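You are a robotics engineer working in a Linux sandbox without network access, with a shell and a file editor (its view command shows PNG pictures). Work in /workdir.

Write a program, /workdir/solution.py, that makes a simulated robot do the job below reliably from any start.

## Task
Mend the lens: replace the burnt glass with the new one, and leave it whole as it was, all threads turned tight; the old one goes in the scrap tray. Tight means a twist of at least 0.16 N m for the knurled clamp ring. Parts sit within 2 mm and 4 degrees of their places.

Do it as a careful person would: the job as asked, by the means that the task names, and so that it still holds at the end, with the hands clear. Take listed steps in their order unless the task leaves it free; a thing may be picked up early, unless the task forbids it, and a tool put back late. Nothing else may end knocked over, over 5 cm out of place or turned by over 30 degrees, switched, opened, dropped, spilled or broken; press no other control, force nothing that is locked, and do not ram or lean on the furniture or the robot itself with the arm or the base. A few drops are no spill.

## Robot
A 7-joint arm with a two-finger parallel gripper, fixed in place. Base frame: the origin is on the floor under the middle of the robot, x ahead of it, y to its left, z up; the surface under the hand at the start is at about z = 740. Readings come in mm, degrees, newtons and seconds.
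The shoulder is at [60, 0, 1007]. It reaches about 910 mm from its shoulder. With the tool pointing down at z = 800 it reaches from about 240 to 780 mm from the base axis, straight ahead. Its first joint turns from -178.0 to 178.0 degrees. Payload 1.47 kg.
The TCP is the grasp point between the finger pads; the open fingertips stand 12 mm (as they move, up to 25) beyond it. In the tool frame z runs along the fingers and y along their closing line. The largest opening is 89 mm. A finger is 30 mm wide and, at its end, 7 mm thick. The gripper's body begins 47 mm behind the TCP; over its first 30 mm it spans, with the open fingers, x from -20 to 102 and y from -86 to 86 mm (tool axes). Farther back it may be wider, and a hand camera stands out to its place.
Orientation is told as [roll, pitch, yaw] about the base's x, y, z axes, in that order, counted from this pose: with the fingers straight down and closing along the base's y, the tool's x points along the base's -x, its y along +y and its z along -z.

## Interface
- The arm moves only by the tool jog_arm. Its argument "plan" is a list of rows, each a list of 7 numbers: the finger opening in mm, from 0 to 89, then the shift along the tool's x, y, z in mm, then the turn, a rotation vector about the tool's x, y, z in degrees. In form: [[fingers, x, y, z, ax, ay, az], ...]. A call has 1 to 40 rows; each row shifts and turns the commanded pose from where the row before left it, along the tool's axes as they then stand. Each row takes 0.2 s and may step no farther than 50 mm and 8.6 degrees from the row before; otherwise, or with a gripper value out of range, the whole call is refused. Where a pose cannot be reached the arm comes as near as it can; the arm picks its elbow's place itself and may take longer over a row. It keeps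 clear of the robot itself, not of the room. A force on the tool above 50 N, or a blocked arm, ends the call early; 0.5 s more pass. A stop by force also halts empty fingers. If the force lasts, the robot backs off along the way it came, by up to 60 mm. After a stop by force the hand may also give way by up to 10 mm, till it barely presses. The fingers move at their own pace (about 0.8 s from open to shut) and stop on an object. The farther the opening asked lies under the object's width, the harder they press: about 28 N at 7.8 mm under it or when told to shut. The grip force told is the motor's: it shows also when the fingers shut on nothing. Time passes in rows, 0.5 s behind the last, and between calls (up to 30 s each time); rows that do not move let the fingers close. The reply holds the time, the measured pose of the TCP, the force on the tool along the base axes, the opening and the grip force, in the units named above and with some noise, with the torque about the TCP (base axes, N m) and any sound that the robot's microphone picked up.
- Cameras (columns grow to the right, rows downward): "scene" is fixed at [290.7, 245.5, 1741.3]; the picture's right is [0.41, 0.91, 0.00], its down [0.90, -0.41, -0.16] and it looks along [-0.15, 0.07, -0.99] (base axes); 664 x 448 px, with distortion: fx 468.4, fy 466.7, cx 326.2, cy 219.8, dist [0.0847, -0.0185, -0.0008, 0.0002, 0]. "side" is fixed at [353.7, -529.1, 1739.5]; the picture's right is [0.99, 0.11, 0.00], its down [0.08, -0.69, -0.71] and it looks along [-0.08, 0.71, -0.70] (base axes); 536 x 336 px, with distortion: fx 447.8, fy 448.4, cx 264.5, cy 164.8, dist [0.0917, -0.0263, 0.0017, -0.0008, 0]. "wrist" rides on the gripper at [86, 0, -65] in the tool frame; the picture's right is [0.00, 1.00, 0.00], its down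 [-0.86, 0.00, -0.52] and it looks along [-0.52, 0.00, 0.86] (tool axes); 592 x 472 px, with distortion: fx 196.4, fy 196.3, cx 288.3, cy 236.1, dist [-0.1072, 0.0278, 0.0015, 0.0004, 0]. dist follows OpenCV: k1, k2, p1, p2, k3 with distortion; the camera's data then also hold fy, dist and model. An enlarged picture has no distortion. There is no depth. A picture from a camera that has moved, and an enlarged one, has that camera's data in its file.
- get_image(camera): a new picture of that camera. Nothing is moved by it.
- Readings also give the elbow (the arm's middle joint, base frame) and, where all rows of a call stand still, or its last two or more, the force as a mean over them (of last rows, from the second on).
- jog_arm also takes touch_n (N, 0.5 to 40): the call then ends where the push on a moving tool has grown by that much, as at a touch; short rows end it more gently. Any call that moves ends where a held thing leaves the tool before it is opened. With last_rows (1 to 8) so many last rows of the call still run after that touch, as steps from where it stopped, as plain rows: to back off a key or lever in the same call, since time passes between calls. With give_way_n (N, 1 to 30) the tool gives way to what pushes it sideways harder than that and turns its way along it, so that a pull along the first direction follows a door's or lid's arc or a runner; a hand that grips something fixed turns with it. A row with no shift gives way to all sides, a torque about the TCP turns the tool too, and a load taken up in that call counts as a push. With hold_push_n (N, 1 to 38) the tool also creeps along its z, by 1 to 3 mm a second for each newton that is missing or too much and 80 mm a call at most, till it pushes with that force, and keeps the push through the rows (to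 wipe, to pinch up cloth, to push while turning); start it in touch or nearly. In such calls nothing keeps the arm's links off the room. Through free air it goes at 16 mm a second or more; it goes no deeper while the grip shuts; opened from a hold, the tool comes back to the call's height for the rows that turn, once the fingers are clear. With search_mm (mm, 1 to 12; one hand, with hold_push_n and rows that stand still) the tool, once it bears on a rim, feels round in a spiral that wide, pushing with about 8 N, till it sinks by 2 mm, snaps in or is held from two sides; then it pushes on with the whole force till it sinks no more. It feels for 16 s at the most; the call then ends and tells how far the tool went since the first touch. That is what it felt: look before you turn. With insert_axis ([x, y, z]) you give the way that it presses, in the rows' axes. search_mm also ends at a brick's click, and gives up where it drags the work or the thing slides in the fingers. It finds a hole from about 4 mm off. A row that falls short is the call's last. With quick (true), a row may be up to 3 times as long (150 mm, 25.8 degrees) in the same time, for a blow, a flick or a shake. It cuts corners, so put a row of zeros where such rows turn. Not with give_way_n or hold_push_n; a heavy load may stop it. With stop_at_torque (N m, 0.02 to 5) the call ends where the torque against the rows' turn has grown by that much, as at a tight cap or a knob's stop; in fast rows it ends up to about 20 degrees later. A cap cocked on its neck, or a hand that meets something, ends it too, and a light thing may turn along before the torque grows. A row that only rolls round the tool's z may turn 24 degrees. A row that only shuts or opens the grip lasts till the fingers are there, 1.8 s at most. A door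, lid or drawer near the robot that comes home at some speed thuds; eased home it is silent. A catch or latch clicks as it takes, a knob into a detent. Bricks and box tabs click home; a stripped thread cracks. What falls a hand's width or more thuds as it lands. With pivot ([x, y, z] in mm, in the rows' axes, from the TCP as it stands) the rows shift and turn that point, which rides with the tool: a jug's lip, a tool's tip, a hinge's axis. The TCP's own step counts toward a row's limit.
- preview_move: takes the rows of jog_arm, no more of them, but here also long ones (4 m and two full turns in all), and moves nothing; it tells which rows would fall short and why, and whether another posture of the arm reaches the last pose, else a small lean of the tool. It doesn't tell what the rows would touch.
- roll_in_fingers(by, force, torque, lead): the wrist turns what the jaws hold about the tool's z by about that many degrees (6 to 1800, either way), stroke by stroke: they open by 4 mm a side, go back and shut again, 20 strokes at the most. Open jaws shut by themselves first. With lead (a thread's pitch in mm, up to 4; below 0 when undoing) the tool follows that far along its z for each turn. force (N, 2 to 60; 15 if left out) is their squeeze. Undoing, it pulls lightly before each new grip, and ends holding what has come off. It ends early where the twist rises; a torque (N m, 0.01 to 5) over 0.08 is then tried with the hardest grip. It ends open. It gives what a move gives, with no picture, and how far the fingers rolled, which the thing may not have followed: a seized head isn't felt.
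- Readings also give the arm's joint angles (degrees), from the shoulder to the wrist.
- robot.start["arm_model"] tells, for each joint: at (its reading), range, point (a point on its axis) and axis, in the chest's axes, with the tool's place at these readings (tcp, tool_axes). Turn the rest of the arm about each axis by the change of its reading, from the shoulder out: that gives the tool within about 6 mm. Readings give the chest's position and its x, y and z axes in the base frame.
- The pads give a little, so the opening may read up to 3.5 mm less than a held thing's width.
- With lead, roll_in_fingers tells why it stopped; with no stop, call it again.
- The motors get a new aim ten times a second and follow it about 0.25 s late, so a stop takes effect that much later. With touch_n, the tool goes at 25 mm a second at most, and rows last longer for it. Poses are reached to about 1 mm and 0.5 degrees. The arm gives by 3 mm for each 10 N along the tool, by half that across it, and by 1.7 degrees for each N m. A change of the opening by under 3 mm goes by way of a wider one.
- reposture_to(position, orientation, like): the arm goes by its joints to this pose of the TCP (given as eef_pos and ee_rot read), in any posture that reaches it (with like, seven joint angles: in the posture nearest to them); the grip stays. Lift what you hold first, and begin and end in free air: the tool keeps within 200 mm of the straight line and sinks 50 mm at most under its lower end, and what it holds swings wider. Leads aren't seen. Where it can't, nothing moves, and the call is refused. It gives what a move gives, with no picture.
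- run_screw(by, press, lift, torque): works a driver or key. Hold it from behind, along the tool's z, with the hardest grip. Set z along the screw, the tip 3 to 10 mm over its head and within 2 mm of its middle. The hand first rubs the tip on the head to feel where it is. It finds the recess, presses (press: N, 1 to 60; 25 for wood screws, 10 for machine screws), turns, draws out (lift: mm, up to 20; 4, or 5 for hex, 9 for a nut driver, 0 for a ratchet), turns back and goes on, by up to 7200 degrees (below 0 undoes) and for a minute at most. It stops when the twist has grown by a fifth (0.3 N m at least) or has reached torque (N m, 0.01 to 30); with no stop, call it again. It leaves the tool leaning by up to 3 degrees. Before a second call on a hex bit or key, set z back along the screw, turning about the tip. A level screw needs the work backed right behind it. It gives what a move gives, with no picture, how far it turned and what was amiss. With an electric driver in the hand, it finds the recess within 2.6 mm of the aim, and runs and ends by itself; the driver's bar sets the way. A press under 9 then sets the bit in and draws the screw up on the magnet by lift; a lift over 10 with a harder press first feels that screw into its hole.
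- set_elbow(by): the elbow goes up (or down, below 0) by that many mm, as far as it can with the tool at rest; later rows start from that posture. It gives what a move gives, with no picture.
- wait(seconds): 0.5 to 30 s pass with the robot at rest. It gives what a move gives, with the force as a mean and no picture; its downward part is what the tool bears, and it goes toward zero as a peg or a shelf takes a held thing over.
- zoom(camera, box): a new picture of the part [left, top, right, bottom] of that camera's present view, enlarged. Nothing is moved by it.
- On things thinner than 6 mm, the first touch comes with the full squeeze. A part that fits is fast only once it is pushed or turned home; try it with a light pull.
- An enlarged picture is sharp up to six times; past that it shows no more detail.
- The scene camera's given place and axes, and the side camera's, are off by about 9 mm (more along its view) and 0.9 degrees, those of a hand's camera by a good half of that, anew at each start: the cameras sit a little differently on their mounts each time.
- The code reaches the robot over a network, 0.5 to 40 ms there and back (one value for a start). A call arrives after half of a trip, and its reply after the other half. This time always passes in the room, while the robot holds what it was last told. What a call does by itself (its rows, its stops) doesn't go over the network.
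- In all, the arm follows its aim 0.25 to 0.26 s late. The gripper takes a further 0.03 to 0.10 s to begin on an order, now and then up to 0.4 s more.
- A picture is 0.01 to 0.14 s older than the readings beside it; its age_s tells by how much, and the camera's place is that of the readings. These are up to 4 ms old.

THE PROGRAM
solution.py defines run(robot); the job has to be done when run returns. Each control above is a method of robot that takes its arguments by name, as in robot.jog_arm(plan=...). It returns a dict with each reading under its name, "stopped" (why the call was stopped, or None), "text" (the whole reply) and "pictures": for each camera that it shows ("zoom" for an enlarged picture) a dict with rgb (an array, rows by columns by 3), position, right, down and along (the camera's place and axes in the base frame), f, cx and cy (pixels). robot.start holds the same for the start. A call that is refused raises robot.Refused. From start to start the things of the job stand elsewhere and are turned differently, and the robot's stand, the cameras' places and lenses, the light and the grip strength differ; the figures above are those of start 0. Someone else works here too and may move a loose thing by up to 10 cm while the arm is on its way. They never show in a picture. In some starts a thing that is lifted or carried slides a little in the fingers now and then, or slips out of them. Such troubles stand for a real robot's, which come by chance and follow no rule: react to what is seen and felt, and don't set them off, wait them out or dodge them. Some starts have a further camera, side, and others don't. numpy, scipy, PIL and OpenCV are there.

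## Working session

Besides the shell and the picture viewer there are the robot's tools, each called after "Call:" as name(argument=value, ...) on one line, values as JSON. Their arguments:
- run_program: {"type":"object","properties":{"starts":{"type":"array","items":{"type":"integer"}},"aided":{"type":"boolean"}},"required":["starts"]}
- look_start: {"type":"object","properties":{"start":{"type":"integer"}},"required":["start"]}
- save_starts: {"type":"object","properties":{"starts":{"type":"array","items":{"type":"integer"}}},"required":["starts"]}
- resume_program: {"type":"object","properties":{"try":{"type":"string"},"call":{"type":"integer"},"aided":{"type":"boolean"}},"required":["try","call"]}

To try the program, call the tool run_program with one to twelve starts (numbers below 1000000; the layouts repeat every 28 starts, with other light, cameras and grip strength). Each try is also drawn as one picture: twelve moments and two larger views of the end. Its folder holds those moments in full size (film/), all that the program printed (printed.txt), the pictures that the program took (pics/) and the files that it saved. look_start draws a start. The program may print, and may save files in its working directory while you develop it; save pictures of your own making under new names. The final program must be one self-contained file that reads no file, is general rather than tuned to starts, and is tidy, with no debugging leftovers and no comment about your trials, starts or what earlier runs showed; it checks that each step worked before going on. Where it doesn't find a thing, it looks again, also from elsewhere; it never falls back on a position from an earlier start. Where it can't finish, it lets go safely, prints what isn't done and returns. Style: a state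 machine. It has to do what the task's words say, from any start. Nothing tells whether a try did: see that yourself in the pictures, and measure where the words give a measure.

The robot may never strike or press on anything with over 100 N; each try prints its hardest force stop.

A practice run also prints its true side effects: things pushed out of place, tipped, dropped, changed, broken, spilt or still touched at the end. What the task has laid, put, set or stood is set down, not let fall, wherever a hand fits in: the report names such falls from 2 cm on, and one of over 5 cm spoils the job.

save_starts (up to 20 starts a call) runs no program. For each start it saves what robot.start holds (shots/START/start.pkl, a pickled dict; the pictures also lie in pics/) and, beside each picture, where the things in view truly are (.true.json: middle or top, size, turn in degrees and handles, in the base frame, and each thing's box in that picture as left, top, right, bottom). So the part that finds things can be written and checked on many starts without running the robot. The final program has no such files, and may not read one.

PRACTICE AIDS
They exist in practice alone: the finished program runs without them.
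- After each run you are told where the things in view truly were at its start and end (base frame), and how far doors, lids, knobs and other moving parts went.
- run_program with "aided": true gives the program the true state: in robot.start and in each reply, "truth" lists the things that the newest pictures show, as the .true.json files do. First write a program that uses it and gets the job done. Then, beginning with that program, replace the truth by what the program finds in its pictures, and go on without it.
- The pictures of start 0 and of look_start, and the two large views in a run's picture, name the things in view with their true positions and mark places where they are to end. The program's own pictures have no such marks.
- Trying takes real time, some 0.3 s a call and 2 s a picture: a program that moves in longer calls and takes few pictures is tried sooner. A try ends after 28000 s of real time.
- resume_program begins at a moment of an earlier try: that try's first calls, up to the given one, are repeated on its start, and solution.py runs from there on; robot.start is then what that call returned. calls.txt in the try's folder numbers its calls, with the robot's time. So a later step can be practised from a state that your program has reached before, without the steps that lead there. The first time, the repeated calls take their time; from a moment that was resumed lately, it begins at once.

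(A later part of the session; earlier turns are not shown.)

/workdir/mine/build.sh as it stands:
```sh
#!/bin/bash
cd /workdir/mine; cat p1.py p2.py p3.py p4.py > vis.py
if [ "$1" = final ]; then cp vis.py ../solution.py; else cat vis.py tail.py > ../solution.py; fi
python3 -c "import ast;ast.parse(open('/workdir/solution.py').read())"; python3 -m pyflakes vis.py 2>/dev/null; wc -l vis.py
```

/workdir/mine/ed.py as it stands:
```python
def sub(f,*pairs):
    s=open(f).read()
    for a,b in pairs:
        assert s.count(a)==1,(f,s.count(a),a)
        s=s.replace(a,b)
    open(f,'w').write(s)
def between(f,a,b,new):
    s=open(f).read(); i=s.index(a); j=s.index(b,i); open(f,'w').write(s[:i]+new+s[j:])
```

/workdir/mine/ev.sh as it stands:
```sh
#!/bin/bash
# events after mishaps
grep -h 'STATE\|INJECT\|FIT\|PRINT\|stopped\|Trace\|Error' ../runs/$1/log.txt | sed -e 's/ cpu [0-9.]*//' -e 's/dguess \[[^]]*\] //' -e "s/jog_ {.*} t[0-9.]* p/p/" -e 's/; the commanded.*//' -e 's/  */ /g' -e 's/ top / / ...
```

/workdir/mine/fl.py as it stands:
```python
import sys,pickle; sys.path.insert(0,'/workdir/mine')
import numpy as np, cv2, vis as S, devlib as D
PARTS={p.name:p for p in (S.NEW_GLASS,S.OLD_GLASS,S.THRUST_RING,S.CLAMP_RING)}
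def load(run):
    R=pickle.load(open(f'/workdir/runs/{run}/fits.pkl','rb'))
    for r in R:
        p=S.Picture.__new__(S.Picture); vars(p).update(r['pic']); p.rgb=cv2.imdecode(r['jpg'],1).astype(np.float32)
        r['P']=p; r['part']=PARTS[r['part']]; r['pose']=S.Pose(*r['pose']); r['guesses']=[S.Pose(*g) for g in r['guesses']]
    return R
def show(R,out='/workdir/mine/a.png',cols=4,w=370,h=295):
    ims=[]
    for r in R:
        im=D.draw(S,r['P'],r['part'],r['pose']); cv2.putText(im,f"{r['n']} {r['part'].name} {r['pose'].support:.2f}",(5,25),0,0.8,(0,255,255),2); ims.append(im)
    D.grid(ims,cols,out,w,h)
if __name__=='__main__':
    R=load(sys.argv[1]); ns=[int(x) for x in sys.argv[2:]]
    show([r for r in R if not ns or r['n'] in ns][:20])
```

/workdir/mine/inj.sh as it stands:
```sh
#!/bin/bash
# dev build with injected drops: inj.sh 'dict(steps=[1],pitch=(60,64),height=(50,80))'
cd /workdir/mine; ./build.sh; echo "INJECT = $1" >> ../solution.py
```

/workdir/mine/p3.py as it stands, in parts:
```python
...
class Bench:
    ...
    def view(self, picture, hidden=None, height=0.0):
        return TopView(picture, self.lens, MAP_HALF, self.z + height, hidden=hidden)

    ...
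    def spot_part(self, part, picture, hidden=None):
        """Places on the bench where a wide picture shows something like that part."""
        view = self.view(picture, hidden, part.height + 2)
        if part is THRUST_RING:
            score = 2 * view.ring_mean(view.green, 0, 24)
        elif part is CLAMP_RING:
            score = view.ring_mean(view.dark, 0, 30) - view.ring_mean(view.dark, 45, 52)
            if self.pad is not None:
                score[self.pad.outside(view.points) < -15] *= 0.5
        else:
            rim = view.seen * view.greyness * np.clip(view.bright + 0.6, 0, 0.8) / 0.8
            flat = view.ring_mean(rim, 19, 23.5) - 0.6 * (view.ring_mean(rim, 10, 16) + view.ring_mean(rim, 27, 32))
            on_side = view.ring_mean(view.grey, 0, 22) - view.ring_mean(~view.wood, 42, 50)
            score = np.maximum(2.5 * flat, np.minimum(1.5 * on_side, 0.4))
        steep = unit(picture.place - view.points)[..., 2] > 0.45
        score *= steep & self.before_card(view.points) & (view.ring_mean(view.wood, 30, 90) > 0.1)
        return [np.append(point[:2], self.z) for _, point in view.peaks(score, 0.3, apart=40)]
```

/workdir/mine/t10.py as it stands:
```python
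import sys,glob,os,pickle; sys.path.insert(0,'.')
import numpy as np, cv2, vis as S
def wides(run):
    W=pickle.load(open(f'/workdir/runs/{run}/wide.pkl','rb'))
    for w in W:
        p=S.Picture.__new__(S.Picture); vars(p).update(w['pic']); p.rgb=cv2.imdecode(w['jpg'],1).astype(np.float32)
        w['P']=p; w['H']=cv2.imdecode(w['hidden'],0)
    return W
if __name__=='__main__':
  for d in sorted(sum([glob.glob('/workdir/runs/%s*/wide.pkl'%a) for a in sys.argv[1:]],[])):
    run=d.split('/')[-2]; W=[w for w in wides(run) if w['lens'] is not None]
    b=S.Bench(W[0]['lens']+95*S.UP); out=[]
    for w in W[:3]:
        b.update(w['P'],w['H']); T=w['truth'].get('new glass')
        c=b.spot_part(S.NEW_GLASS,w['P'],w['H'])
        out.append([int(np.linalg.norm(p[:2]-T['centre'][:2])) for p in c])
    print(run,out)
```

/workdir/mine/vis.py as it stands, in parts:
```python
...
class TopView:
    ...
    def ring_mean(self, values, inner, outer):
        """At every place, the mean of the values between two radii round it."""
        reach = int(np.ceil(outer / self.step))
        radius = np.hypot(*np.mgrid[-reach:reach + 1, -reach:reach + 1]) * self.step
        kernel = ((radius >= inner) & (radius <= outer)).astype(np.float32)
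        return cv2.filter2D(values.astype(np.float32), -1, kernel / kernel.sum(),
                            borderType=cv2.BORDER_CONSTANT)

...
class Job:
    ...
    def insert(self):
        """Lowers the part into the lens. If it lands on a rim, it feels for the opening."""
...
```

View /workdir/mine/a.png

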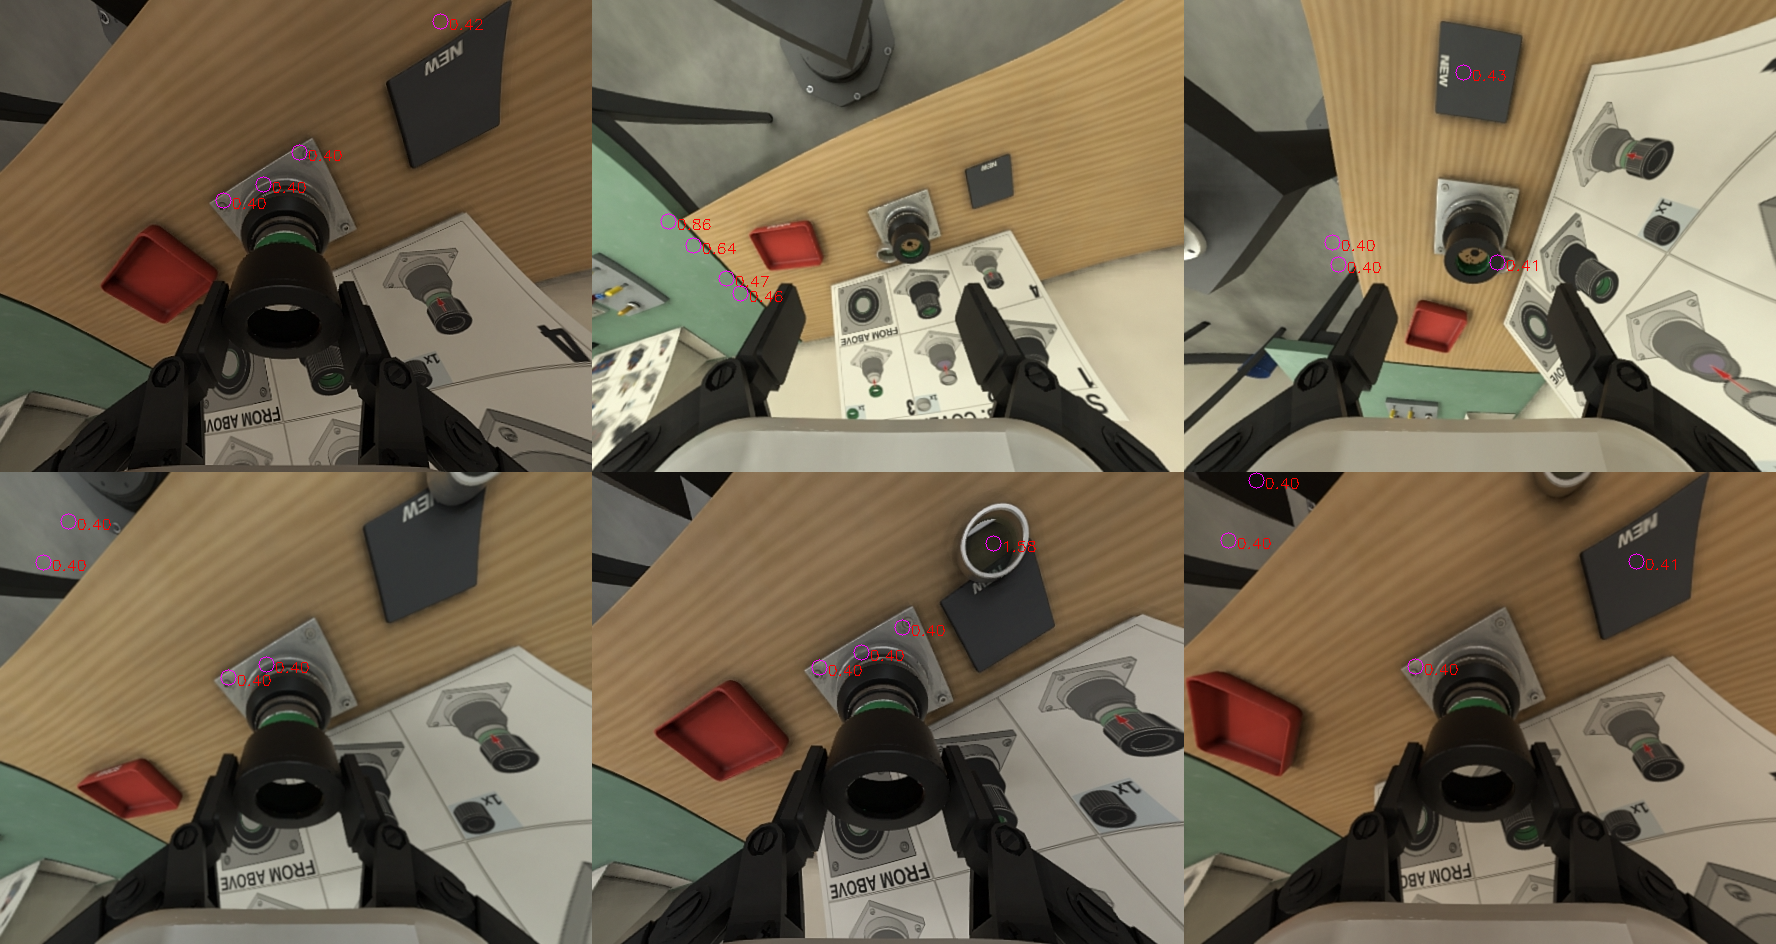

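```bash
cd /workdir/mine && cat > /tmp/e5.py <<'EOF'
import sys; sys.path.insert(0,'/workdir/mine')
from ed import *
sub('p3.py',
("""view.ring_mean(view.grey, 0, 22) - view.ring_mean(~view.wood, 42, 50)""","""view.ring_mean(view.grey, 0, 22) - 3 * view.ring_mean(~view.wood, 42, 50)"""),
("np.minimum(1.5 * on_side, 0.4))","on_side)"))
EOF
python3 /tmp/e5.py && ./build.sh && python3 t10.py 014 | cut -c1-100 && ./inj.sh 'dict(steps=[2,3,4,5],pitch=(55,66),height=(60,100),here=0)'
```

```text
1465 vis.py
014_start37 [[2, 40, 40], [1, 40, 41, 156], [1, 40, 186, 41]]
014_start38 [[2, 480, 543, 492], [1, 175, 161, 183], [1, 153, 175, 118]]
014_start39 [[3, 160, 144, 589], [1, 184, 164, 141], [1, 163, 129, 162]]
014_start40 [[5, 302, 122, 123], [120, 121], [319, 318, 122, 277]]
014_start41 [[4, 580, 585, 621], [4, 230], [4, 171, 226, 174]]
014_start56 [[1, 242, 251], [1, 189, 242, 250], [1, 73, 189, 242]]
014_start57 [[1, 91, 126, 186], [3, 171, 89, 385], [3, 233, 386, 248]]
014_start58 [[3, 203, 199, 418], [1, 207, 163, 195], [1, 115, 207, 73]]
014_start59 [[1, 159, 150, 38], [0, 160, 160, 150], [0, 129, 111, 95]]
014_start60 [[3, 89, 600, 52], [1, 91, 205, 54], [313]]
014_start61 [[465, 432, 399, 396], [240, 1, 83, 251], [2, 245, 98, 226]]
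014_start62 [[4, 314, 313, 317], [5, 131, 318, 320], [3, 315, 213, 318]]
1465 vis.py
```

Call:
run_program(starts=[28,32,35], aided=true)

```text
start 28: the program ran to its end; ended at 382 s after 195 calls; force stops 0; side effects: none; picture: runs/018_start28/film.png
truly, at the start (base frame, mm): new glass middle [302.0, 377.0, 753.0], turned -122.0 degrees; green thrust ring middle [258.0, 442.0, 824.0], turned -45.0 degrees; knurled clamp ring middle [258.0, 442.0, 819.0], turned -45.0 degrees; burnt glass middle [258.0, 442.0, 814.0], turned -45.0 degrees; lens scrap top [379.0, 178.0, 744.0], turned -26.0 degrees; lens leaflet middle [334.0, 603.0, 873.0], turned -43.0 degrees; rubber pad middle [124.0, 548.0, 744.0], turned -45.0 degrees; scrap tray middle [379.0, 178.0, 752.0], turned -26.0 degrees
truly, at the end (base frame, mm): new glass middle [259.0, 442.0, 814.0], turned -136.0 degrees; green thrust ring middle [338.0, 437.0, 754.0], turned 145.0 degrees; knurled clamp ring middle [198.0, 332.0, 756.0], turned 146.0 degrees; burnt glass middle [386.0, 174.0, 751.0], turned 46.0 degrees; lens scrap top [379.0, 178.0, 744.0], turned -26.0 degrees; lens leaflet middle [334.0, 603.0, 873.0], turned -43.0 degrees; scrap tray middle [379.0, 178.0, 752.0], turned -26.0 degrees; rubber pad middle [124.0, 548.0, 744.0], turned -45.0 degrees
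The clamp ring is set aside.
The thrust ring is set aside.
The burnt glass slipped out of the fingers.
The burnt glass is laid in the scrap tray.
The new glass slipped out of the fingers.
The new glass is fitted to the lens.
The thrust ring slipped out of the fingers.
Stopped: the fingers cannot get at the thrust ring.
Not done: the thrust ring is not set aside.
Not done: the new glass is not fitted to the lens.
Not done: the thrust ring is not fitted to the lens.
Not done: the clamp ring is not fitted to the lens.

start 32: the program ran to its end; ended at 572 s after 413 calls; force stops 0; side effects: none; picture: runs/018_start32/film.png
truly, at the start (base frame, mm): new glass middle [75.0, 453.0, 747.0], turned -168.0 degrees; green thrust ring middle [258.0, 442.0, 824.0], turned -45.0 degrees; knurled clamp ring middle [258.0, 442.0, 819.0], turned -45.0 degrees; burnt glass middle [258.0, 442.0, 814.0], turned -45.0 degrees; lens scrap top [394.0, 177.0, 744.0], turned -20.0 degrees; lens leaflet middle [387.0, 552.0, 873.0], turned -45.0 degrees; scrap tray middle [394.0, 177.0, 752.0], turned -20.0 degrees
truly, at the end (base frame, mm): new glass middle [380.0, 407.0, 759.0], turned -21.0 degrees; green thrust ring middle [168.0, 362.0, 747.0], turned -45.0 degrees; knurled clamp ring middle [350.0, 333.0, 756.0], turned 132.0 degrees; burnt glass middle [395.0, 178.0, 751.0], turned 168.0 degrees; lens scrap top [394.0, 177.0, 744.0], turned -20.0 degrees; scrap tray middle [394.0, 177.0, 752.0], turned -20.0 degrees; lens leaflet middle [387.0, 552.0, 873.0], turned -45.0 degrees; rubber pad middle [124.0, 548.0, 744.0], turned -45.0 degrees
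The clamp ring is set aside.
The thrust ring is set aside.
The burnt glass slipped out of the fingers.
The burnt glass is laid in the scrap tray.
The new glass slipped out of the fingers.
Stopped: too many tries in state APPROACH.
Not done: the new glass is not fitted to the lens.
Not done: the thrust ring is not fitted to the lens.
Not done: the clamp ring is not fitted to the lens.

start 35: the program ran to its end; ended at 523 s after 345 calls; force stops 0; side effects: none; picture: runs/018_start35/film.png
truly, at the start (base frame, mm): new glass middle [166.0, 688.0, 753.0], turned -46.0 degrees; green thrust ring middle [364.0, 619.0, 824.0], turned -45.0 degrees; knurled clamp ring middle [364.0, 619.0, 819.0], turned -45.0 degrees; burnt glass middle [364.0, 619.0, 814.0], turned -45.0 degrees; lens scrap top [593.0, 417.0, 744.0], turned -56.0 degrees
truly, at the end (base frame, mm): 
The clamp ring is set aside.
The thrust ring is set aside.
The burnt glass slipped out of the fingers.
The burnt glass is laid in the scrap tray.
The new glass slipped out of the fingers.
The new glass is set aside.
Stopped: too many tries in state CARRY.
Not done: the new glass is not fitted to the lens.
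Not done: the thrust ring is not fitted to the lens.
Not done: the clamp ring is not fitted to the lens.
```

```bash
cd /workdir/mine && ./ev.sh 018_start28 | tail -22; echo; ./ev.sh 018_start32 | grep -n INJECT; ./ev.sh 018_start32 | awk '/INJECT new/{f=1} f' | head -70
```

```text
 FIT new glass [257.7 441.91 840.82] tilt 0.5 sup 0.90 like True err [-0.2 -0.1 0.3] ttilt 0
STATE insert new glass LENS
 173 p[258.4, 442.0, 835.9] r[0.2, 0.1, -15.5] F[-0.7, 0.3, -0.5] Mz-0.02 w45.5 g27.8 j7 -51.3 stopped in row 11: the force on the
STATE check new glass LENS
 FIT new glass [258.23 441.72 820.68] tilt 0.5 sup 0.93 like True err [-0.7 -0.3 -0.8] ttilt 0
PRINT The new glass is fitted to the lens.
STATE approach thrust ring LENS
 FIT thrust ring [398.22 312.54 754.89] tilt 0.2 sup 0.96 like True err [ 0.2 -0.5 0.4] ttilt 0
STATE grasp thrust ring LENS
 INJECT thrust ring [339. 343. 835.] 63
PRINT The thrust ring slipped out of the fingers.
STATE search thrust ring ASIDE
 FIT thrust ring [341.15 436.77 762.31] tilt 16.0 sup 0.62 like True err [ 1.1 -0.2 1.1] ttilt 163
 FIT thrust ring [337.01 437.7 745.83] tilt 164.1 sup 0.86 like True err [ 1.1 0.7 -1. ] ttilt 163
STATE approach thrust ring ASIDE
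 FIT thrust ring [336.41 437.18 746.3 ] tilt 163.9 sup 0.88 like True err [ 0.5 0.1 -0.5] ttilt 163
STATE grasp thrust ring ASIDE
PRINT Stopped: the fingers cannot get at the thrust ring.
PRINT Not done: the thrust ring is not set aside.
PRINT Not done: the new glass is not fitted to the lens.
PRINT Not done: the thrust ring is not fitted to the lens.
PRINT Not done: the clamp ring is not fitted to the lens.

42: INJECT burnt glass [247. 281. 812.] 58
59: INJECT new glass [248. 332. 834.] 62
 INJECT new glass [248. 332. 834.] 62
PRINT The new glass slipped out of the fingers.
STATE search new glass LENS
 FIT new glass [383.66 409.39 753.65] tilt 28.6 sup 0.61 like True err [ 6.5 4.5 -11.9] ttilt 146
 FIT new glass [388.35 412.87 759.53] tilt 89.3 sup 0.37 like True err [14.7 9.9 0.4] ttilt 146
 FIT new glass [381.84 406.16 758.94] tilt 31.0 sup 0.63 like True err [ 5. 1.3 -6.5] ttilt 146
 FIT new glass [464.77 37.4 757.34] tilt 13.8 sup 0.12 like True err [ 83. -369.6 -8.9] ttilt 146
 FIT new glass [503.93 43.33 761.5 ] tilt 84.8 sup 0.10 like True err [ 119.9 -357.4 1.8] ttilt 146
 FIT new glass [482.98 35.49 761.08] tilt 55.2 sup 0.10 like True err [ 98.9 -366.9 -2.2] ttilt 146
 FIT new glass [256.25 431.16 831.39] tilt 2.4 sup 0.48 like False err [-123.5 24. 64.9] ttilt 146
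 FIT new glass [260.01 440.26 830.54] tilt 92.7 sup 0.33 like False err [-121.9 26. 71.9] ttilt 146
 FIT new glass [253.65 421.72 835.11] tilt 62.4 sup 0.59 like False err [-125.2 21.3 72.6] ttilt 146
 FIT new glass [378.6 403.3 763.98] tilt 33.3 sup 0.63 like True err [ 1.6 -0.9 -1.3] ttilt 146
 FIT new glass [371.41 410.61 756.37] tilt 88.6 sup 0.28 like True err [-2.1 -0.2 -2.8] ttilt 146
 FIT new glass [378.63 403.31 763.92] tilt 33.1 sup 0.63 like True err [ 1.6 -0.9 -1.4] ttilt 146
STATE approach new glass LENS
 FIT new glass [378.57 403.18 764.01] tilt 33.4 sup 0.84 like True err [ 1.5 -1. -1.3] ttilt 146
STATE grasp new glass LENS
STATE approach new glass LENS
 FIT new glass [378.82 403.49 764.03] tilt 33.4 sup 0.88 like True err [ 1.8 -0.6 -1.2] ttilt 146
STATE grasp new glass LENS
STATE approach new glass LENS
 FIT new glass [378.64 403.36 764.09] tilt 33.6 sup 0.87 like True err [ 1.6 -0.7 -1.1] ttilt 146
STATE grasp new glass LENS
STATE approach new glass LENS
 FIT new glass [378.57 403.62 764.3 ] tilt 33.6 sup 0.89 like True err [ 1.6 -0.5 -0.9] ttilt 146
STATE grasp new glass LENS
STATE approach new glass LENS
 FIT new glass [378.52 403.55 764.55] tilt 33.6 sup 0.92 like True err [ 1.5 -0.5 -0.7] ttilt 146
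STATE grasp new glass LENS
STATE approach new glass LENS
 FIT new glass [378.47 403.71 764.22] tilt 33.7 sup 0.92 like True err [ 1.4 -0.4 -1. ] ttilt 146
STATE grasp new glass LENS
STATE approach new glass LENS
 FIT new glass [378.44 403.81 764.8 ] tilt 33.8 sup 0.91 like True err [ 1.4 -0.3 -0.4] ttilt 146
STATE grasp new glass LENS
STATE approach new glass LENS
 FIT new glass [378.24 403.81 764.3 ] tilt 33.7 sup 0.92 like True err [ 1.2 -0.3 -0.9] ttilt 146
STATE grasp new glass LENS
STATE approach new glass LENS
 FIT new glass [378.19 403.71 764.73] tilt 33.8 sup 0.92 like True err [ 1.2 -0.4 -0.5] ttilt 146
STATE grasp new glass LENS
STATE approach new glass LENS
 FIT new glass [378.28 403.88 764.55] tilt 33.8 sup 0.91 like True err [ 1.3 -0.2 -0.7] ttilt 146
STATE grasp new glass LENS
STATE approach new glass LENS
 FIT new glass [378.6 403.56 764.49] tilt 33.7 sup 0.92 like True err [ 1.6 -0.5 -0.7] ttilt 146
STATE grasp new glass LENS
STATE approach new glass LENS
 FIT new glass [378.3 403.75 764.75] tilt 33.8 sup 0.92 like True err [ 1.3 -0.3 -0.5] ttilt 146
STATE grasp new glass LENS
STATE approach new glass LENS
 FIT new glass [378.37 404. 764.72] tilt 33.8 sup 0.91 like True err [ 1.3 -0.1 -0.5] ttilt 146
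STATE grasp new glass LENS
STATE approach new glass LENS
 FIT new glass [378.3 403.81 764.6 ] tilt 33.8 sup 0.93 like True err [ 1.3 -0.3 -0.6] ttilt 146
STATE grasp new glass LENS
STATE approach new glass LENS
 FIT new glass [378.21 403.7 764.71] tilt 33.8 sup 0.92 like True err [ 1.2 -0.4 -0.5] ttilt 146
STATE grasp new glass LENS
PRINT Stopped: too many tries in state APPROACH.
PRINT Not done: the new glass is not fitted to the lens.
PRINT Not done: the thrust ring is not fitted to the lens.
PRINT Not done: the clamp ring is not fitted to the lens.
```

```bash
cd /workdir/mine && ./ev.sh 018_start35 | awk '/INJECT new/{f=1} f' | head -60; ls ../runs/018_start35/ ../runs/018_start35/film
```

```text
 INJECT new glass [364. 438. 821.] 58
PRINT The new glass slipped out of the fingers.
STATE search new glass LENS
 FIT new glass [423.38 476.04 765.93] tilt 19.7 sup 0.18 like True err [-4.8 1.8 -4.1] ttilt 90
 FIT new glass [432.48 476.58 763.16] tilt 90.3 sup 0.59 like True err [-0.9 0.7 0.2] ttilt 90
 FIT new glass [417.78 471.37 784.01] tilt 67.9 sup 0.24 like True err [-2.9 2.3 18.2] ttilt 90
STATE approach new glass LENS
 FIT new glass [419.23 470.96 764.48] tilt 91.0 sup 0.63 like True err [-1.3 2.7 1.6] ttilt 90
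 FIT new glass [419.93 470.86 768.14] tilt 90.1 sup 0.00 like True err [-0.6 2.7 5.2] ttilt 90
 FIT new glass [417.54 465.86 755.09] tilt 18.1 sup 0.11 like True err [-10.5 -4.1 -15. ] ttilt 90
 FIT new glass [426.94 499.12 764.29] tilt 92.0 sup 0.00 like False err [-7.6 27.1 1.5] ttilt 90
 FIT new glass [432.05 503.93 776.73] tilt 63.3 sup 0.21 like False err [11.7 31.6 10.4] ttilt 90
STATE grasp new glass LENS
STATE carry new glass LENS
STATE carry new glass ASIDE
 FIT new glass [347.93 456.88 804.06] tilt 90.4 sup 0.79 like True err [ 0.2 -0.4 0.1] ttilt 90
STATE set_down new glass ASIDE
 168 p[341.9, 455.8, 777.8] r[0.1, 29.4, -164.5] F[-0.3, -0.1, 0.4] Mz-0.03 w45.1 g26.8 j7 -69.1 stopped in row 10: the force on t
STATE check new glass ASIDE
 FIT new glass [346.61 459.92 763.74] tilt 89.5 sup 0.54 like True err [-0.1 2.5 0.7] ttilt 90
 FIT new glass [346.9 458.03 762.33] tilt 89.6 sup 0.00 like True err [ 0.2 0.7 -0.7] ttilt 90
 FIT new glass [347.74 458.74 757.72] tilt 17.3 sup 0.08 like True err [ -4.1 0.1 -12.4] ttilt 90
 FIT new glass [364.17 469.43 777.07] tilt 90.6 sup 0.00 like True err [ 2.7 10.2 14.1] ttilt 90
 FIT new glass [350.22 459.18 761.49] tilt 57.4 sup 0.21 like True err [ 2.5 0.6 -5.6] ttilt 90
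STATE approach new glass ASIDE
 FIT new glass [346.78 456.97 763.24] tilt 90.6 sup 0.58 like True err [ 0. -0.1 0.3] ttilt 90
 FIT new glass [346.73 457.04 763.38] tilt 90.6 sup 0.57 like True err [-0. -0.1 0.5] ttilt 90
 FIT new glass [356.38 460.12 762.36] tilt 17.6 sup 0.19 like True err [ 0.1 0.9 -7.8] ttilt 90
 FIT new glass [361.2 460.83 763.63] tilt 89.3 sup 0.57 like True err [-0.1 -0.1 0.5] ttilt 90
 FIT new glass [360.21 464.68 768.12] tilt 37.1 sup 0.22 like True err [ 2.4 3.2 -0.9] ttilt 90
STATE grasp new glass ASIDE
STATE carry new glass ASIDE
 FIT new glass [353.25 456.31 803.99] tilt 13.2 sup 0.76 like True err [-0.1 0. -0.3] ttilt 167
STATE set_down new glass ASIDE
STATE carry new glass ASIDE
 FIT new glass [377.73 434.31 801.8 ] tilt 8.4 sup 0.76 like True err [-0.2 0.1 -0.6] ttilt 172
STATE set_down new glass ASIDE
STATE carry new glass ASIDE
 FIT new glass [355.23 509.23 797.73] tilt 0.2 sup 0.74 like True err [ 0.2 0.2 -0.8] ttilt 180
STATE set_down new glass ASIDE
 200 p[359.0, 503.9, 771.0] r[-0.1, -29.9, 134.5] F[-0.2, -0.9, 0.2] Mz0.02 w45.3 g27.0 j7 -66.1 stopped in row 9: the force on th
STATE check new glass ASIDE
 FIT new glass [354.61 508.38 754.48] tilt 0.4 sup 0.85 like True err [ 0.6 -0.7 -0. ] ttilt 180
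PRINT The new glass is set aside.
STATE approach new glass LENS
 FIT new glass [354.3 508.43 754.59] tilt 0.4 sup 0.98 like True err [ 0.2 -0.5 0.1] ttilt 180
STATE grasp new glass LENS
STATE approach new glass LENS
 FIT new glass [354.51 508.52 754.58] tilt 0.4 sup 0.97 like True err [ 0.5 -0.4 0.1] ttilt 180
STATE grasp new glass LENS
STATE approach new glass LENS
 FIT new glass [356.63 494.61 753.2 ] tilt 1.5 sup 0.33 like True err [-2.6 2.5 -1.3] ttilt 180
 FIT new glass [358.3 492.09 753.82] tilt 1.0 sup 0.89 like True err [-0.8 0. -0.7] ttilt 180
STATE approach new glass LENS
 FIT new glass [358.89 492.13 754.13] tilt 0.9 sup 0.91 like True err [-0.2 0.2 -0.4] ttilt 180
STATE grasp new glass LENS
STATE carry new glass LENS
 FIT new glass [358.06 490.9 788.6 ] tilt 0.9 sup 0.85 like True err [-0. -0. 0.1] ttilt 180
STATE insert new glass LENS
STATE carry new glass LENS
../runs/018_start35/:
calls.txt
film
film.png
fits.pkl
log.txt
pics
printed.txt
solution.py
wide.pkl

../runs/018_start35/film:
00_0s.png
01_22s.png
02_57s.png
03_84s.png
04_129s.png
05_165s.png
06_206s.png
07_246s.png
08_313s.png
09_375s.png
10_464s.png
11_523s.png
```

```bash
cd /workdir/mine && awk '/INJECT new/{f=1} f' ../runs/018_start35/log.txt | grep -v FIT | awk '/STATE set_down/{g=1} g' | cut -c1-260 | sed -n 12,75p
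```

```text
STATE approach new glass ASIDE cpu 33
  173 jog_ {'rows': 8, 'g': 60.0, 'd': [-22.4, -4.9, -13.4, -2.2, 30.6, 2.3]} t337.7 p[298.3, 448.8, 806.1] r[0.2, 60.3, -167.5] F[-0.6, 0.1, 0.0] Mz0.01 w60.3 g0.1 j7 -19.7 
  174 zoom {'camera': 'wrist', 'box': [223, 200, 353, 305]}
  175 zoom {'camera': 'wrist', 'box': [197, 180, 379, 325]}
STATE grasp new glass ASIDE cpu 35
  176 jog_ {'touch_n': 4.0, 'rows': 10, 'g': 60.0, 'd': [-15.1, 3.9, 33.4, 2.2, -0.3, -1.1]} t342.2 p[319.6, 449.9, 776.4] r[0.0, 59.9, -165.2] F[0.0, -1.3, 0.6] Mz0.04 w60.3 g0.0 j7 -14.7 
  177 jog_ {'touch_n': 4.0, 'rows': 4, 'g': 60.0, 'd': [0.2, 0.1, 13.9, -0.0, 0.1, 0.0]} t343.5 p[331.3, 452.8, 769.6] r[-0.1, 59.9, -165.2] F[0.3, 0.0, -0.5] Mz-0.03 w60.3 g0.0 j7 -14.5 
  178 jog_ {'rows': 4, 'g': 0.0, 'd': [0.0, 0.0, 0.0, 0.0, 0.0, 0.0]} t345.0 p[331.1, 452.9, 769.7] r[-0.1, 59.9, -165.2] F[0.06, -0.07, 0.02] Mz0.03 w45.3 g26.7 j7 -14.5 
  179 jog_ {'touch_n': 7.0, 'rows': 9, 'g': 0.0, 'd': [6.9, -0.0, -4.0, 0.0, 0.0, 0.0]} t347.3 p[331.7, 453.8, 777.7] r[-0.1, 59.8, -165.3] F[0.5, -0.4, -0.7] Mz-0.03 w45.3 g26.6 j7 -15.7 
      TRUTH new glass [354.0, 459.0, 763.0] -> [354.0, 460.0, 771.0] tilt 90 yaw 105.0
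STATE carry new glass ASIDE cpu 35
  180 jog_ {'rows': 5, 'g': 0.0, 'd': [29.4, -0.0, -17.1, 0.0, -0.0, -0.0]} t348.8 p[331.3, 453.3, 811.7] r[-0.1, 59.9, -165.2] F[0.03, -0.11, -0.36] Mz-0.01 w45.3 g27.0 j7 -20.0 
      TRUTH new glass [354.0, 460.0, 771.0] -> [354.0, 459.0, 805.0] tilt 90 yaw 105.0
  181 get_image {'camera': 'wrist'}
  182 jog_ {'rows': 19, 'g': 0.0, 'd': [39.1, -3.2, 11.1, -6.9, -89.9, 26.2]} t355.2 p[356.3, 455.6, 821.7] r[-0.5, -16.9, 169.2] F[0.2, 0.8, 0.1] Mz0.05 w45.3 g26.8 j7 -108.1 out of reach, approached as far as the arm can: row 16 (row 16: the arm is stretched
      TRUTH new glass [354.0, 459.0, 805.0] -> [355.0, 456.0, 797.0] tilt 167 yaw 23.0
  183 zoom {'camera': 'wrist', 'box': [193, 202, 387, 356]}
    BENCH ('plate', ([364.0, 619.0], 43.5)) ('card', ([471.0, 753.0], 43.5)) ('tray', ([594.0, 417.0], 124.5)) ('pad', ([218.0, 697.0], 39.0))
    HOLD [ 2.16  0.03 17.85] [-0.501 -0.006 -0.865] target [354.4 458.6 754.9]
STATE set_down new glass ASIDE cpu 38
  184 jog_ {'rows': 2, 'g': 0.0, 'd': [4.3, -2.5, -1.6, -0.1, -13.2, 0.1]} t356.4 p[356.0, 455.7, 821.4] r[-0.4, -16.9, 169.2] F[-0.4, 0.2, -0.9] Mz0.02 w45.3 g27.2 j7 -108.1 out of reach, approached as far as the arm can: row 1 (row 1: the arm is stretched; s
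  185 jog_ {'touch_n': 3.0, 'rows': 16, 'g': 0.0, 'd': [22.1, -2.2, 39.4, -0.0, -13.2, 0.1]} t357.7 p[356.5, 455.3, 819.8] r[-0.9, -18.0, 169.4] F[-0.5, 0.8, 0.8] Mz-0.03 w45.3 g26.2 j7 -102.2 out of reach, approached as far as the arm can: row 2 (row 2: joint
      TRUTH new glass [355.0, 456.0, 797.0] -> [355.0, 456.0, 795.0] tilt 168 yaw 23.0
  186 jog_ {'touch_n': 3.0, 'rows': 13, 'g': 0.0, 'd': [3.7, 0.2, 11.4, 0.0, 0.0, 0.0]} t360.9 p[356.1, 456.2, 807.2] r[-0.8, -17.9, 169.5] F[0.3, 0.0, 0.6] Mz0.0 w45.3 g26.7 j7 -102.7 
      TRUTH new glass [355.0, 456.0, 795.0] -> [354.0, 457.0, 783.0] tilt 168 yaw 23.0
STATE carry new glass ASIDE cpu 38
  187 jog_ {'rows': 4, 'g': 0.0, 'd': [-3.6, -0.2, -11.3, 0.0, 0.0, -0.0]} t362.2 p[356.0, 455.8, 818.5] r[-0.8, -17.9, 169.5] F[0.27, -0.31, 0.2] Mz0.01 w45.3 g26.9 j7 -102.8 
      TRUTH new glass [354.0, 457.0, 783.0] -> [354.0, 456.0, 794.0] tilt 168 yaw 23.0
  188 get_image {'camera': 'wrist'}
  189 jog_ {'rows': 11, 'g': 0.0, 'd': [95.2, 41.8, -36.0, 5.7, -12.1, 13.8]} t364.4 p[382.1, 432.8, 819.2] r[-1.0, -21.7, 164.5] F[-0.7, -0.4, 0.1] Mz0.05 w45.3 g26.3 j7 -103.5 out of reach, approached as far as the arm can: row 4 (row 4: joint 6 at its end (
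      TRUTH new glass [354.0, 456.0, 794.0] -> [379.0, 434.0, 795.0] tilt 172 yaw 18.0
  190 zoom {'camera': 'wrist', 'box': [193, 202, 386, 356]}
    BENCH ('plate', ([364.0, 619.0], 43.5)) ('card', ([471.0, 753.0], 43.5)) ('tray', ([594.0, 417.0], 124.5)) ('pad', ([218.0, 697.0], 39.0))
    HOLD [ 2.15  0.02 17.87] [-0.501 -0.003 -0.865] target [434.4 388.6 754.9]
STATE set_down new glass ASIDE cpu 39
  191 jog_ {'rows': 8, 'g': 0.0, 'd': [62.6, 28.3, -30.0, -0.7, -8.4, 0.2]} t365.8 p[383.7, 431.0, 818.9] r[-1.0, -21.7, 164.5] F[-0.9, 0.2, 1.0] Mz-0.01 w45.3 g26.9 j7 -103.6 out of reach, approached as far as the arm can: row 1 (row 1: joint 6 at its end (1 
      TRUTH new glass [379.0, 434.0, 795.0] -> [381.0, 432.0, 795.0] tilt 171 yaw 18.0
  192 jog_ {'touch_n': 3.0, 'rows': 29, 'g': 0.0, 'd': [79.0, 27.4, 8.7, -0.7, -8.4, 0.2]} t367.1 p[389.0, 425.4, 815.2] r[-1.4, -22.2, 164.8] F[0.2, 0.0, 0.6] Mz0.03 w45.3 g26.7 j7 -104.7 out of reach, approached as far as the arm can: row 4 (row 4: joint 6 a
      TRUTH new glass [381.0, 432.0, 795.0] -> [386.0, 427.0, 791.0] tilt 172 yaw 18.0
  193 jog_ {'touch_n': 3.0, 'rows': 13, 'g': 0.0, 'd': [4.5, 0.3, 11.1, 0.0, 0.0, 0.0]} t370.2 p[388.4, 425.2, 802.9] r[-1.4, -22.2, 164.7] F[-0.2, 0.7, -0.9] Mz-0.03 w45.3 g26.7 j7 -102.3 
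      TRUTH new glass [386.0, 427.0, 791.0] -> [385.0, 427.0, 779.0] tilt 172 yaw 18.0
STATE carry new glass ASIDE cpu 39
  194 jog_ {'rows': 4, 'g': 0.0, 'd': [-5.4, -0.3, -13.3, 0.0, 0.0, 0.0]} t371.5 p[387.9, 425.4, 817.0] r[-1.5, -22.2, 164.8] F[0.05, -0.03, 0.02] Mz-0.03 w45.3 g26.9 j7 -101.9 
      TRUTH new glass [385.0, 427.0, 779.0] -> [385.0, 427.0, 793.0] tilt 172 yaw 18.0
  195 get_image {'camera': 'wrist'}
  196 jog_ {'rows': 9, 'g': 0.0, 'd': [-53.2, -54.7, 30.7, 12.0, -7.5, 27.2]} t374.7 p[360.1, 504.3, 814.2] r[0.1, -30.3, 134.4] F[0.0, 0.4, -1.2] Mz-0.03 w45.3 g27.2 j7 -65.4 
      TRUTH new glass [385.0, 427.0, 793.0] -> [355.0, 509.0, 791.0] tilt 180 yaw -12.0
  197 zoom {'camera': 'wrist', 'box': [193, 202, 386, 356]}
    BENCH ('plate', ([364.0, 619.0], 43.5)) ('card', ([471.0, 753.0], 43.5)) ('tray', ([594.0, 417.0], 124.5)) ('pad', ([218.0, 697.0], 39.0))
    HOLD [ 2.33 -0.   17.72] [-0.503 -0.002 -0.864] target [354.4 508.6 754.9]
STATE set_down new glass ASIDE cpu 41
  198 jog_ {'rows': 1, 'g': 0.0, 'd': [-0.2, 1.1, 0.1, 0.2, 0.1, -0.1]} t376.1 p[359.2, 503.3, 813.7] r[0.1, -30.3, 134.3] F[-0.4, -0.1, -0.5] Mz-0.04 w45.3 g26.5 j7 -64.7 
  199 jog_ {'touch_n': 3.0, 'rows': 13, 'g': 0.0, 'd': [18.6, -0.2, 32.4, 0.2, 0.1, -0.1]} t379.2 p[358.8, 503.7, 776.3] r[-0.1, -29.9, 134.5] F[-0.2, 0.5, -0.8] Mz-0.01 w45.3 g26.5 j7 -65.6 
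      TRUTH new glass [354.0, 508.0, 790.0] -> [354.0, 509.0, 753.0] tilt 180 yaw -12.0
  200 jog_ {'touch_n': 3.0, 'rows': 13, 'g': 0.0, 'd': [6.0, 0.0, 10.4, 0.0, 0.0, 0.0]} t381.5 p[359.0, 503.9, 771.0] r[-0.1, -29.9, 134.5] F[-0.2, -0.9, 0.2] Mz0.02 w45.3 g27.0 j7 -66.1 stopped in row 9: the force on the tool changed by as much as was asked; 
      TRUTH new glass [354.0, 509.0, 753.0] -> [354.0, 509.0, 748.0] tilt 180 yaw -12.0
  201 jog_ {'rows': 2, 'g': 60.0, 'd': [0.0, 0.0, 0.0, 0.0, 0.0, 0.0]} t382.6 p[359.0, 503.9, 771.0] r[-0.1, -29.9, 134.5] F[-0.14, 0.0, 0.01] Mz0.04 w60.2 g0.1 j7 -66.1 
  202 jog_ {'rows': 6, 'g': 60.0, 'd': [0.0, 0.0, -38.5, 0.0, 0.0, 0.0]} t384.3 p[372.6, 489.9, 804.1] r[-0.1, -29.9, 134.5] F[0.2, -1.1, -1.0] Mz-0.02 w60.2 g0.0 j7 -66.0 
STATE check new glass ASIDE cpu 41
  203 zoom {'camera': 'wrist', 'box': [217, 186, 361, 300]}
PRINT The new glass is set aside.
STATE approach new glass LENS cpu 41
  204 jog_ {'rows': 7, 'g': 60.0, 'd': [-26.0, -0.1, 4.0, -0.1, 29.9, 0.0]} t385.9 p[358.7, 501.5, 809.8] r[-0.6, -8.7, 134.4] F[0.2, -1.0, 0.4] Mz0.0 w60.2 g0.1 j7 -63.7 out of reach, approached as far as the arm can: row 5 (row 5: the arm is stretched; short
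  205 zoom {'camera': 'wrist', 'box': [216, 190, 358, 303]}
```

```bash
cd /workdir/mine && python3 - <<'EOF'
import fl
a=fl.load('018_start28')[-1]; b=fl.load('018_start32')[-1]; c=fl.load('018_start35')
fl.show([a,b,c[-1]],cols=3,w=592,h=472)
EOF
awk '/INJECT new/{f=1} f' ../runs/018_start32/log.txt | grep -v FIT | awk '/STATE grasp/{g=1} g' | cut -c1-260 | head -22
```

```text
STATE grasp new glass LENS cpu 36
  174 jog_ {'rows': 18, 'g': 52.0, 'd': [-148.4, 79.6, 122.8, 9.8, -24.2, -81.1]} t328.1 p[226.1, 334.4, 968.5] r[0.4, 32.0, -58.6] F[0.2, 1.0, 0.2] Mz0.03 w52.2 g0.0 j7 -175.2 out of reach, approached as far as the arm can: row 2 (row 2: joint 1, 6, 7 at its 
  175 jog_ {'touch_n': 4.0, 'rows': 40, 'g': 52.0, 'd': [-101.5, 76.9, 93.1, 11.5, -17.7, -53.1]} t328.8 p[225.2, 334.4, 967.3] r[0.3, 32.1, -58.7] F[-0.2, 0.1, 0.2] Mz0.01 w52.2 g0.0 j7 -175.1 out of reach, approached as far as the arm can: row 1 (row 1: join
  176 jog_ {'touch_n': 4.0, 'rows': 20, 'g': 52.0, 'd': [-57.6, 1.4, 54.7, -1.9, -5.9, -28.0]} t330.4 p[222.0, 329.6, 958.2] r[2.4, 31.0, -56.2] F[-0.9, 0.3, 0.2] Mz-0.02 w52.2 g0.1 j7 -175.5 out of reach, approached as far as the arm can: row 5 (row 5: joint 
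  177 jog_ {'touch_n': 4.0, 'rows': 40, 'g': 52.0, 'd': [-98.8, 77.2, 94.3, 11.6, -15.6, -50.3]} t331.1 p[222.3, 329.6, 957.0] r[2.5, 31.0, -56.2] F[0.0, -0.4, 0.6] Mz0.01 w52.2 g0.0 j7 -175.5 out of reach, approached as far as the arm can: row 1 (row 1: joint
  178 jog_ {'touch_n': 4.0, 'rows': 22, 'g': 52.0, 'd': [-62.9, 4.1, 59.5, -1.3, -5.9, -29.2]} t331.8 p[220.9, 329.6, 956.0] r[2.9, 30.7, -56.0] F[-1.1, -1.0, 0.3] Mz-0.01 w52.2 g0.1 j7 -175.0 out of reach, approached as far as the arm can: row 1 (row 1: joint
  179 jog_ {'rows': 25, 'g': 52.0, 'd': [-161.2, 83.5, 152.0, 10.5, -20.9, -79.4]} t332.6 p[221.1, 328.6, 955.0] r[2.9, 30.7, -55.5] F[0.4, 0.4, 0.1] Mz-0.04 w52.2 g0.0 j7 -175.6 out of reach, approached as far as the arm can: row 1 (row 1: joint 1, 6, 7 at it
  180 jog_ {'rows': 25, 'g': 52.0, 'd': [-161.1, 84.0, 151.0, 10.4, -21.0, -78.9]} t333.3 p[219.7, 328.4, 954.0] r[3.5, 30.4, -55.2] F[-0.1, 0.6, -0.8] Mz-0.01 w52.2 g0.1 j7 -175.3 out of reach, approached as far as the arm can: row 1 (row 1: joint 1, 6, 7 at 
  181 jog_ {'rows': 25, 'g': 52.0, 'd': [-161.9, 83.7, 150.7, 10.7, -20.4, -78.8]} t334.1 p[220.3, 328.4, 954.0] r[3.4, 30.5, -55.2] F[-0.5, 1.2, -0.6] Mz-0.02 w52.2 g0.0 j7 -175.4 out of reach, approached as far as the arm can: row 1 (row 1: joint 1, 6, 7 at 
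  182 jog_ {'rows': 25, 'g': 52.0, 'd': [-161.5, 83.7, 150.6, 10.7, -20.5, -78.8]} t334.8 p[219.6, 328.4, 953.0] r[3.4, 30.5, -55.2] F[0.5, -0.3, 0.0] Mz-0.01 w52.2 g0.0 j7 -175.3 out of reach, approached as far as the arm can: row 1 (row 1: joint 1, 6, 7 at i
  183 jog_ {'rows': 25, 'g': 52.0, 'd': [-161.8, 84.0, 149.5, 10.7, -20.5, -78.8]} t335.5 p[219.3, 327.6, 951.8] r[3.6, 29.7, -55.2] F[0.0, -0.1, 0.6] Mz0.01 w52.2 g0.0 j7 -175.1 out of reach, approached as far as the arm can: row 1 (row 1: joint 1, 6, 7 at it
  184 jog_ {'rows': 25, 'g': 52.0, 'd': [-160.6, 84.6, 149.8, 10.3, -19.6, -78.9]} t336.3 p[219.4, 327.6, 950.6] r[3.5, 29.8, -54.7] F[-0.1, -0.6, -0.4] Mz0.02 w52.2 g0.0 j7 -175.7 out of reach, approached as far as the arm can: row 1 (row 1: joint 1, 6, 7 at 
  185 jog_ {'rows': 4, 'g': 0.0, 'd': [0.0, 0.0, 0.0, 0.0, 0.0, 0.0]} t338.2 p[219.4, 327.6, 950.6] r[3.5, 29.8, -54.7] F[0.09, -0.15, 0.02] Mz-0.03 w0.0 g21.9 j7 -175.7 
  186 jog_ {'rows': 2, 'g': 52.0, 'd': [0.0, 0.0, 0.0, 0.0, 0.0, 0.0]} t339.7 p[219.4, 327.6, 950.7] r[3.5, 29.8, -54.7] F[-0.11, -0.09, 0.16] Mz-0.01 w51.9 g0.1 j7 -175.7 
  187 jog_ {'rows': 23, 'g': 52.0, 'd': [-104.5, 161.9, 112.3, 0.0, 0.0, 0.0]} t340.5 p[219.4, 327.6, 950.7] r[3.5, 29.8, -54.7] F[-0.1, -0.2, -0.6] Mz0.02 w51.9 g0.1 j7 -175.7 out of reach, approached as far as the arm can: row 1 (row 1: joint 1, 6, 7 at its 
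STATE approach new glass LENS cpu 37
  188 jog_ {'rows': 18, 'g': 52.0, 'd': [-149.9, 84.2, 110.5, 11.8, -21.0, -80.5]} t342.7 p[219.4, 327.6, 950.6] r[3.5, 29.8, -54.7] F[0.1, -0.3, -0.4] Mz0.03 w51.9 g0.1 j7 -175.7 out of reach, approached as far as the arm can: row 2 (row 2: joint 1, 6, 7 at i
  189 zoom {'camera': 'wrist', 'box': [341, 232, 440, 311]}
STATE grasp new glass LENS cpu 39
  190 jog_ {'rows': 18, 'g': 52.0, 'd': [-150.0, 84.4, 110.4, 11.8, -21.0, -80.5]} t345.0 p[219.4, 327.6, 950.6] r[3.5, 29.8, -54.7] F[0.0, -0.4, -0.4] Mz-0.01 w51.9 g0.0 j7 -175.7 out of reach, approached as far as the arm can: row 2 (row 2: joint 1, 6, 7 at 
  191 jog_ {'touch_n': 4.0, 'rows': 40, 'g': 52.0, 'd': [-102.6, 79.2, 86.9, 12.7, -15.6, -53.7]} t345.8 p[218.1, 327.7, 949.8] r[4.0, 29.5, -54.4] F[0.5, 0.0, 0.7] Mz0.02 w51.9 g0.0 j7 -175.4 out of reach, approached as far as the arm can: row 1 (row 1: joint
  192 jog_ {'touch_n': 4.0, 'rows': 19, 'g': 52.0, 'd': [-57.5, 2.2, 47.8, -1.0, -5.5, -26.8]} t346.5 p[218.2, 325.7, 947.5] r[4.0, 29.5, -54.5] F[-1.0, -0.3, 0.7] Mz0.02 w51.9 g0.1 j7 -175.2 out of reach, approached as far as the arm can: row 1 (row 1: joint 
```

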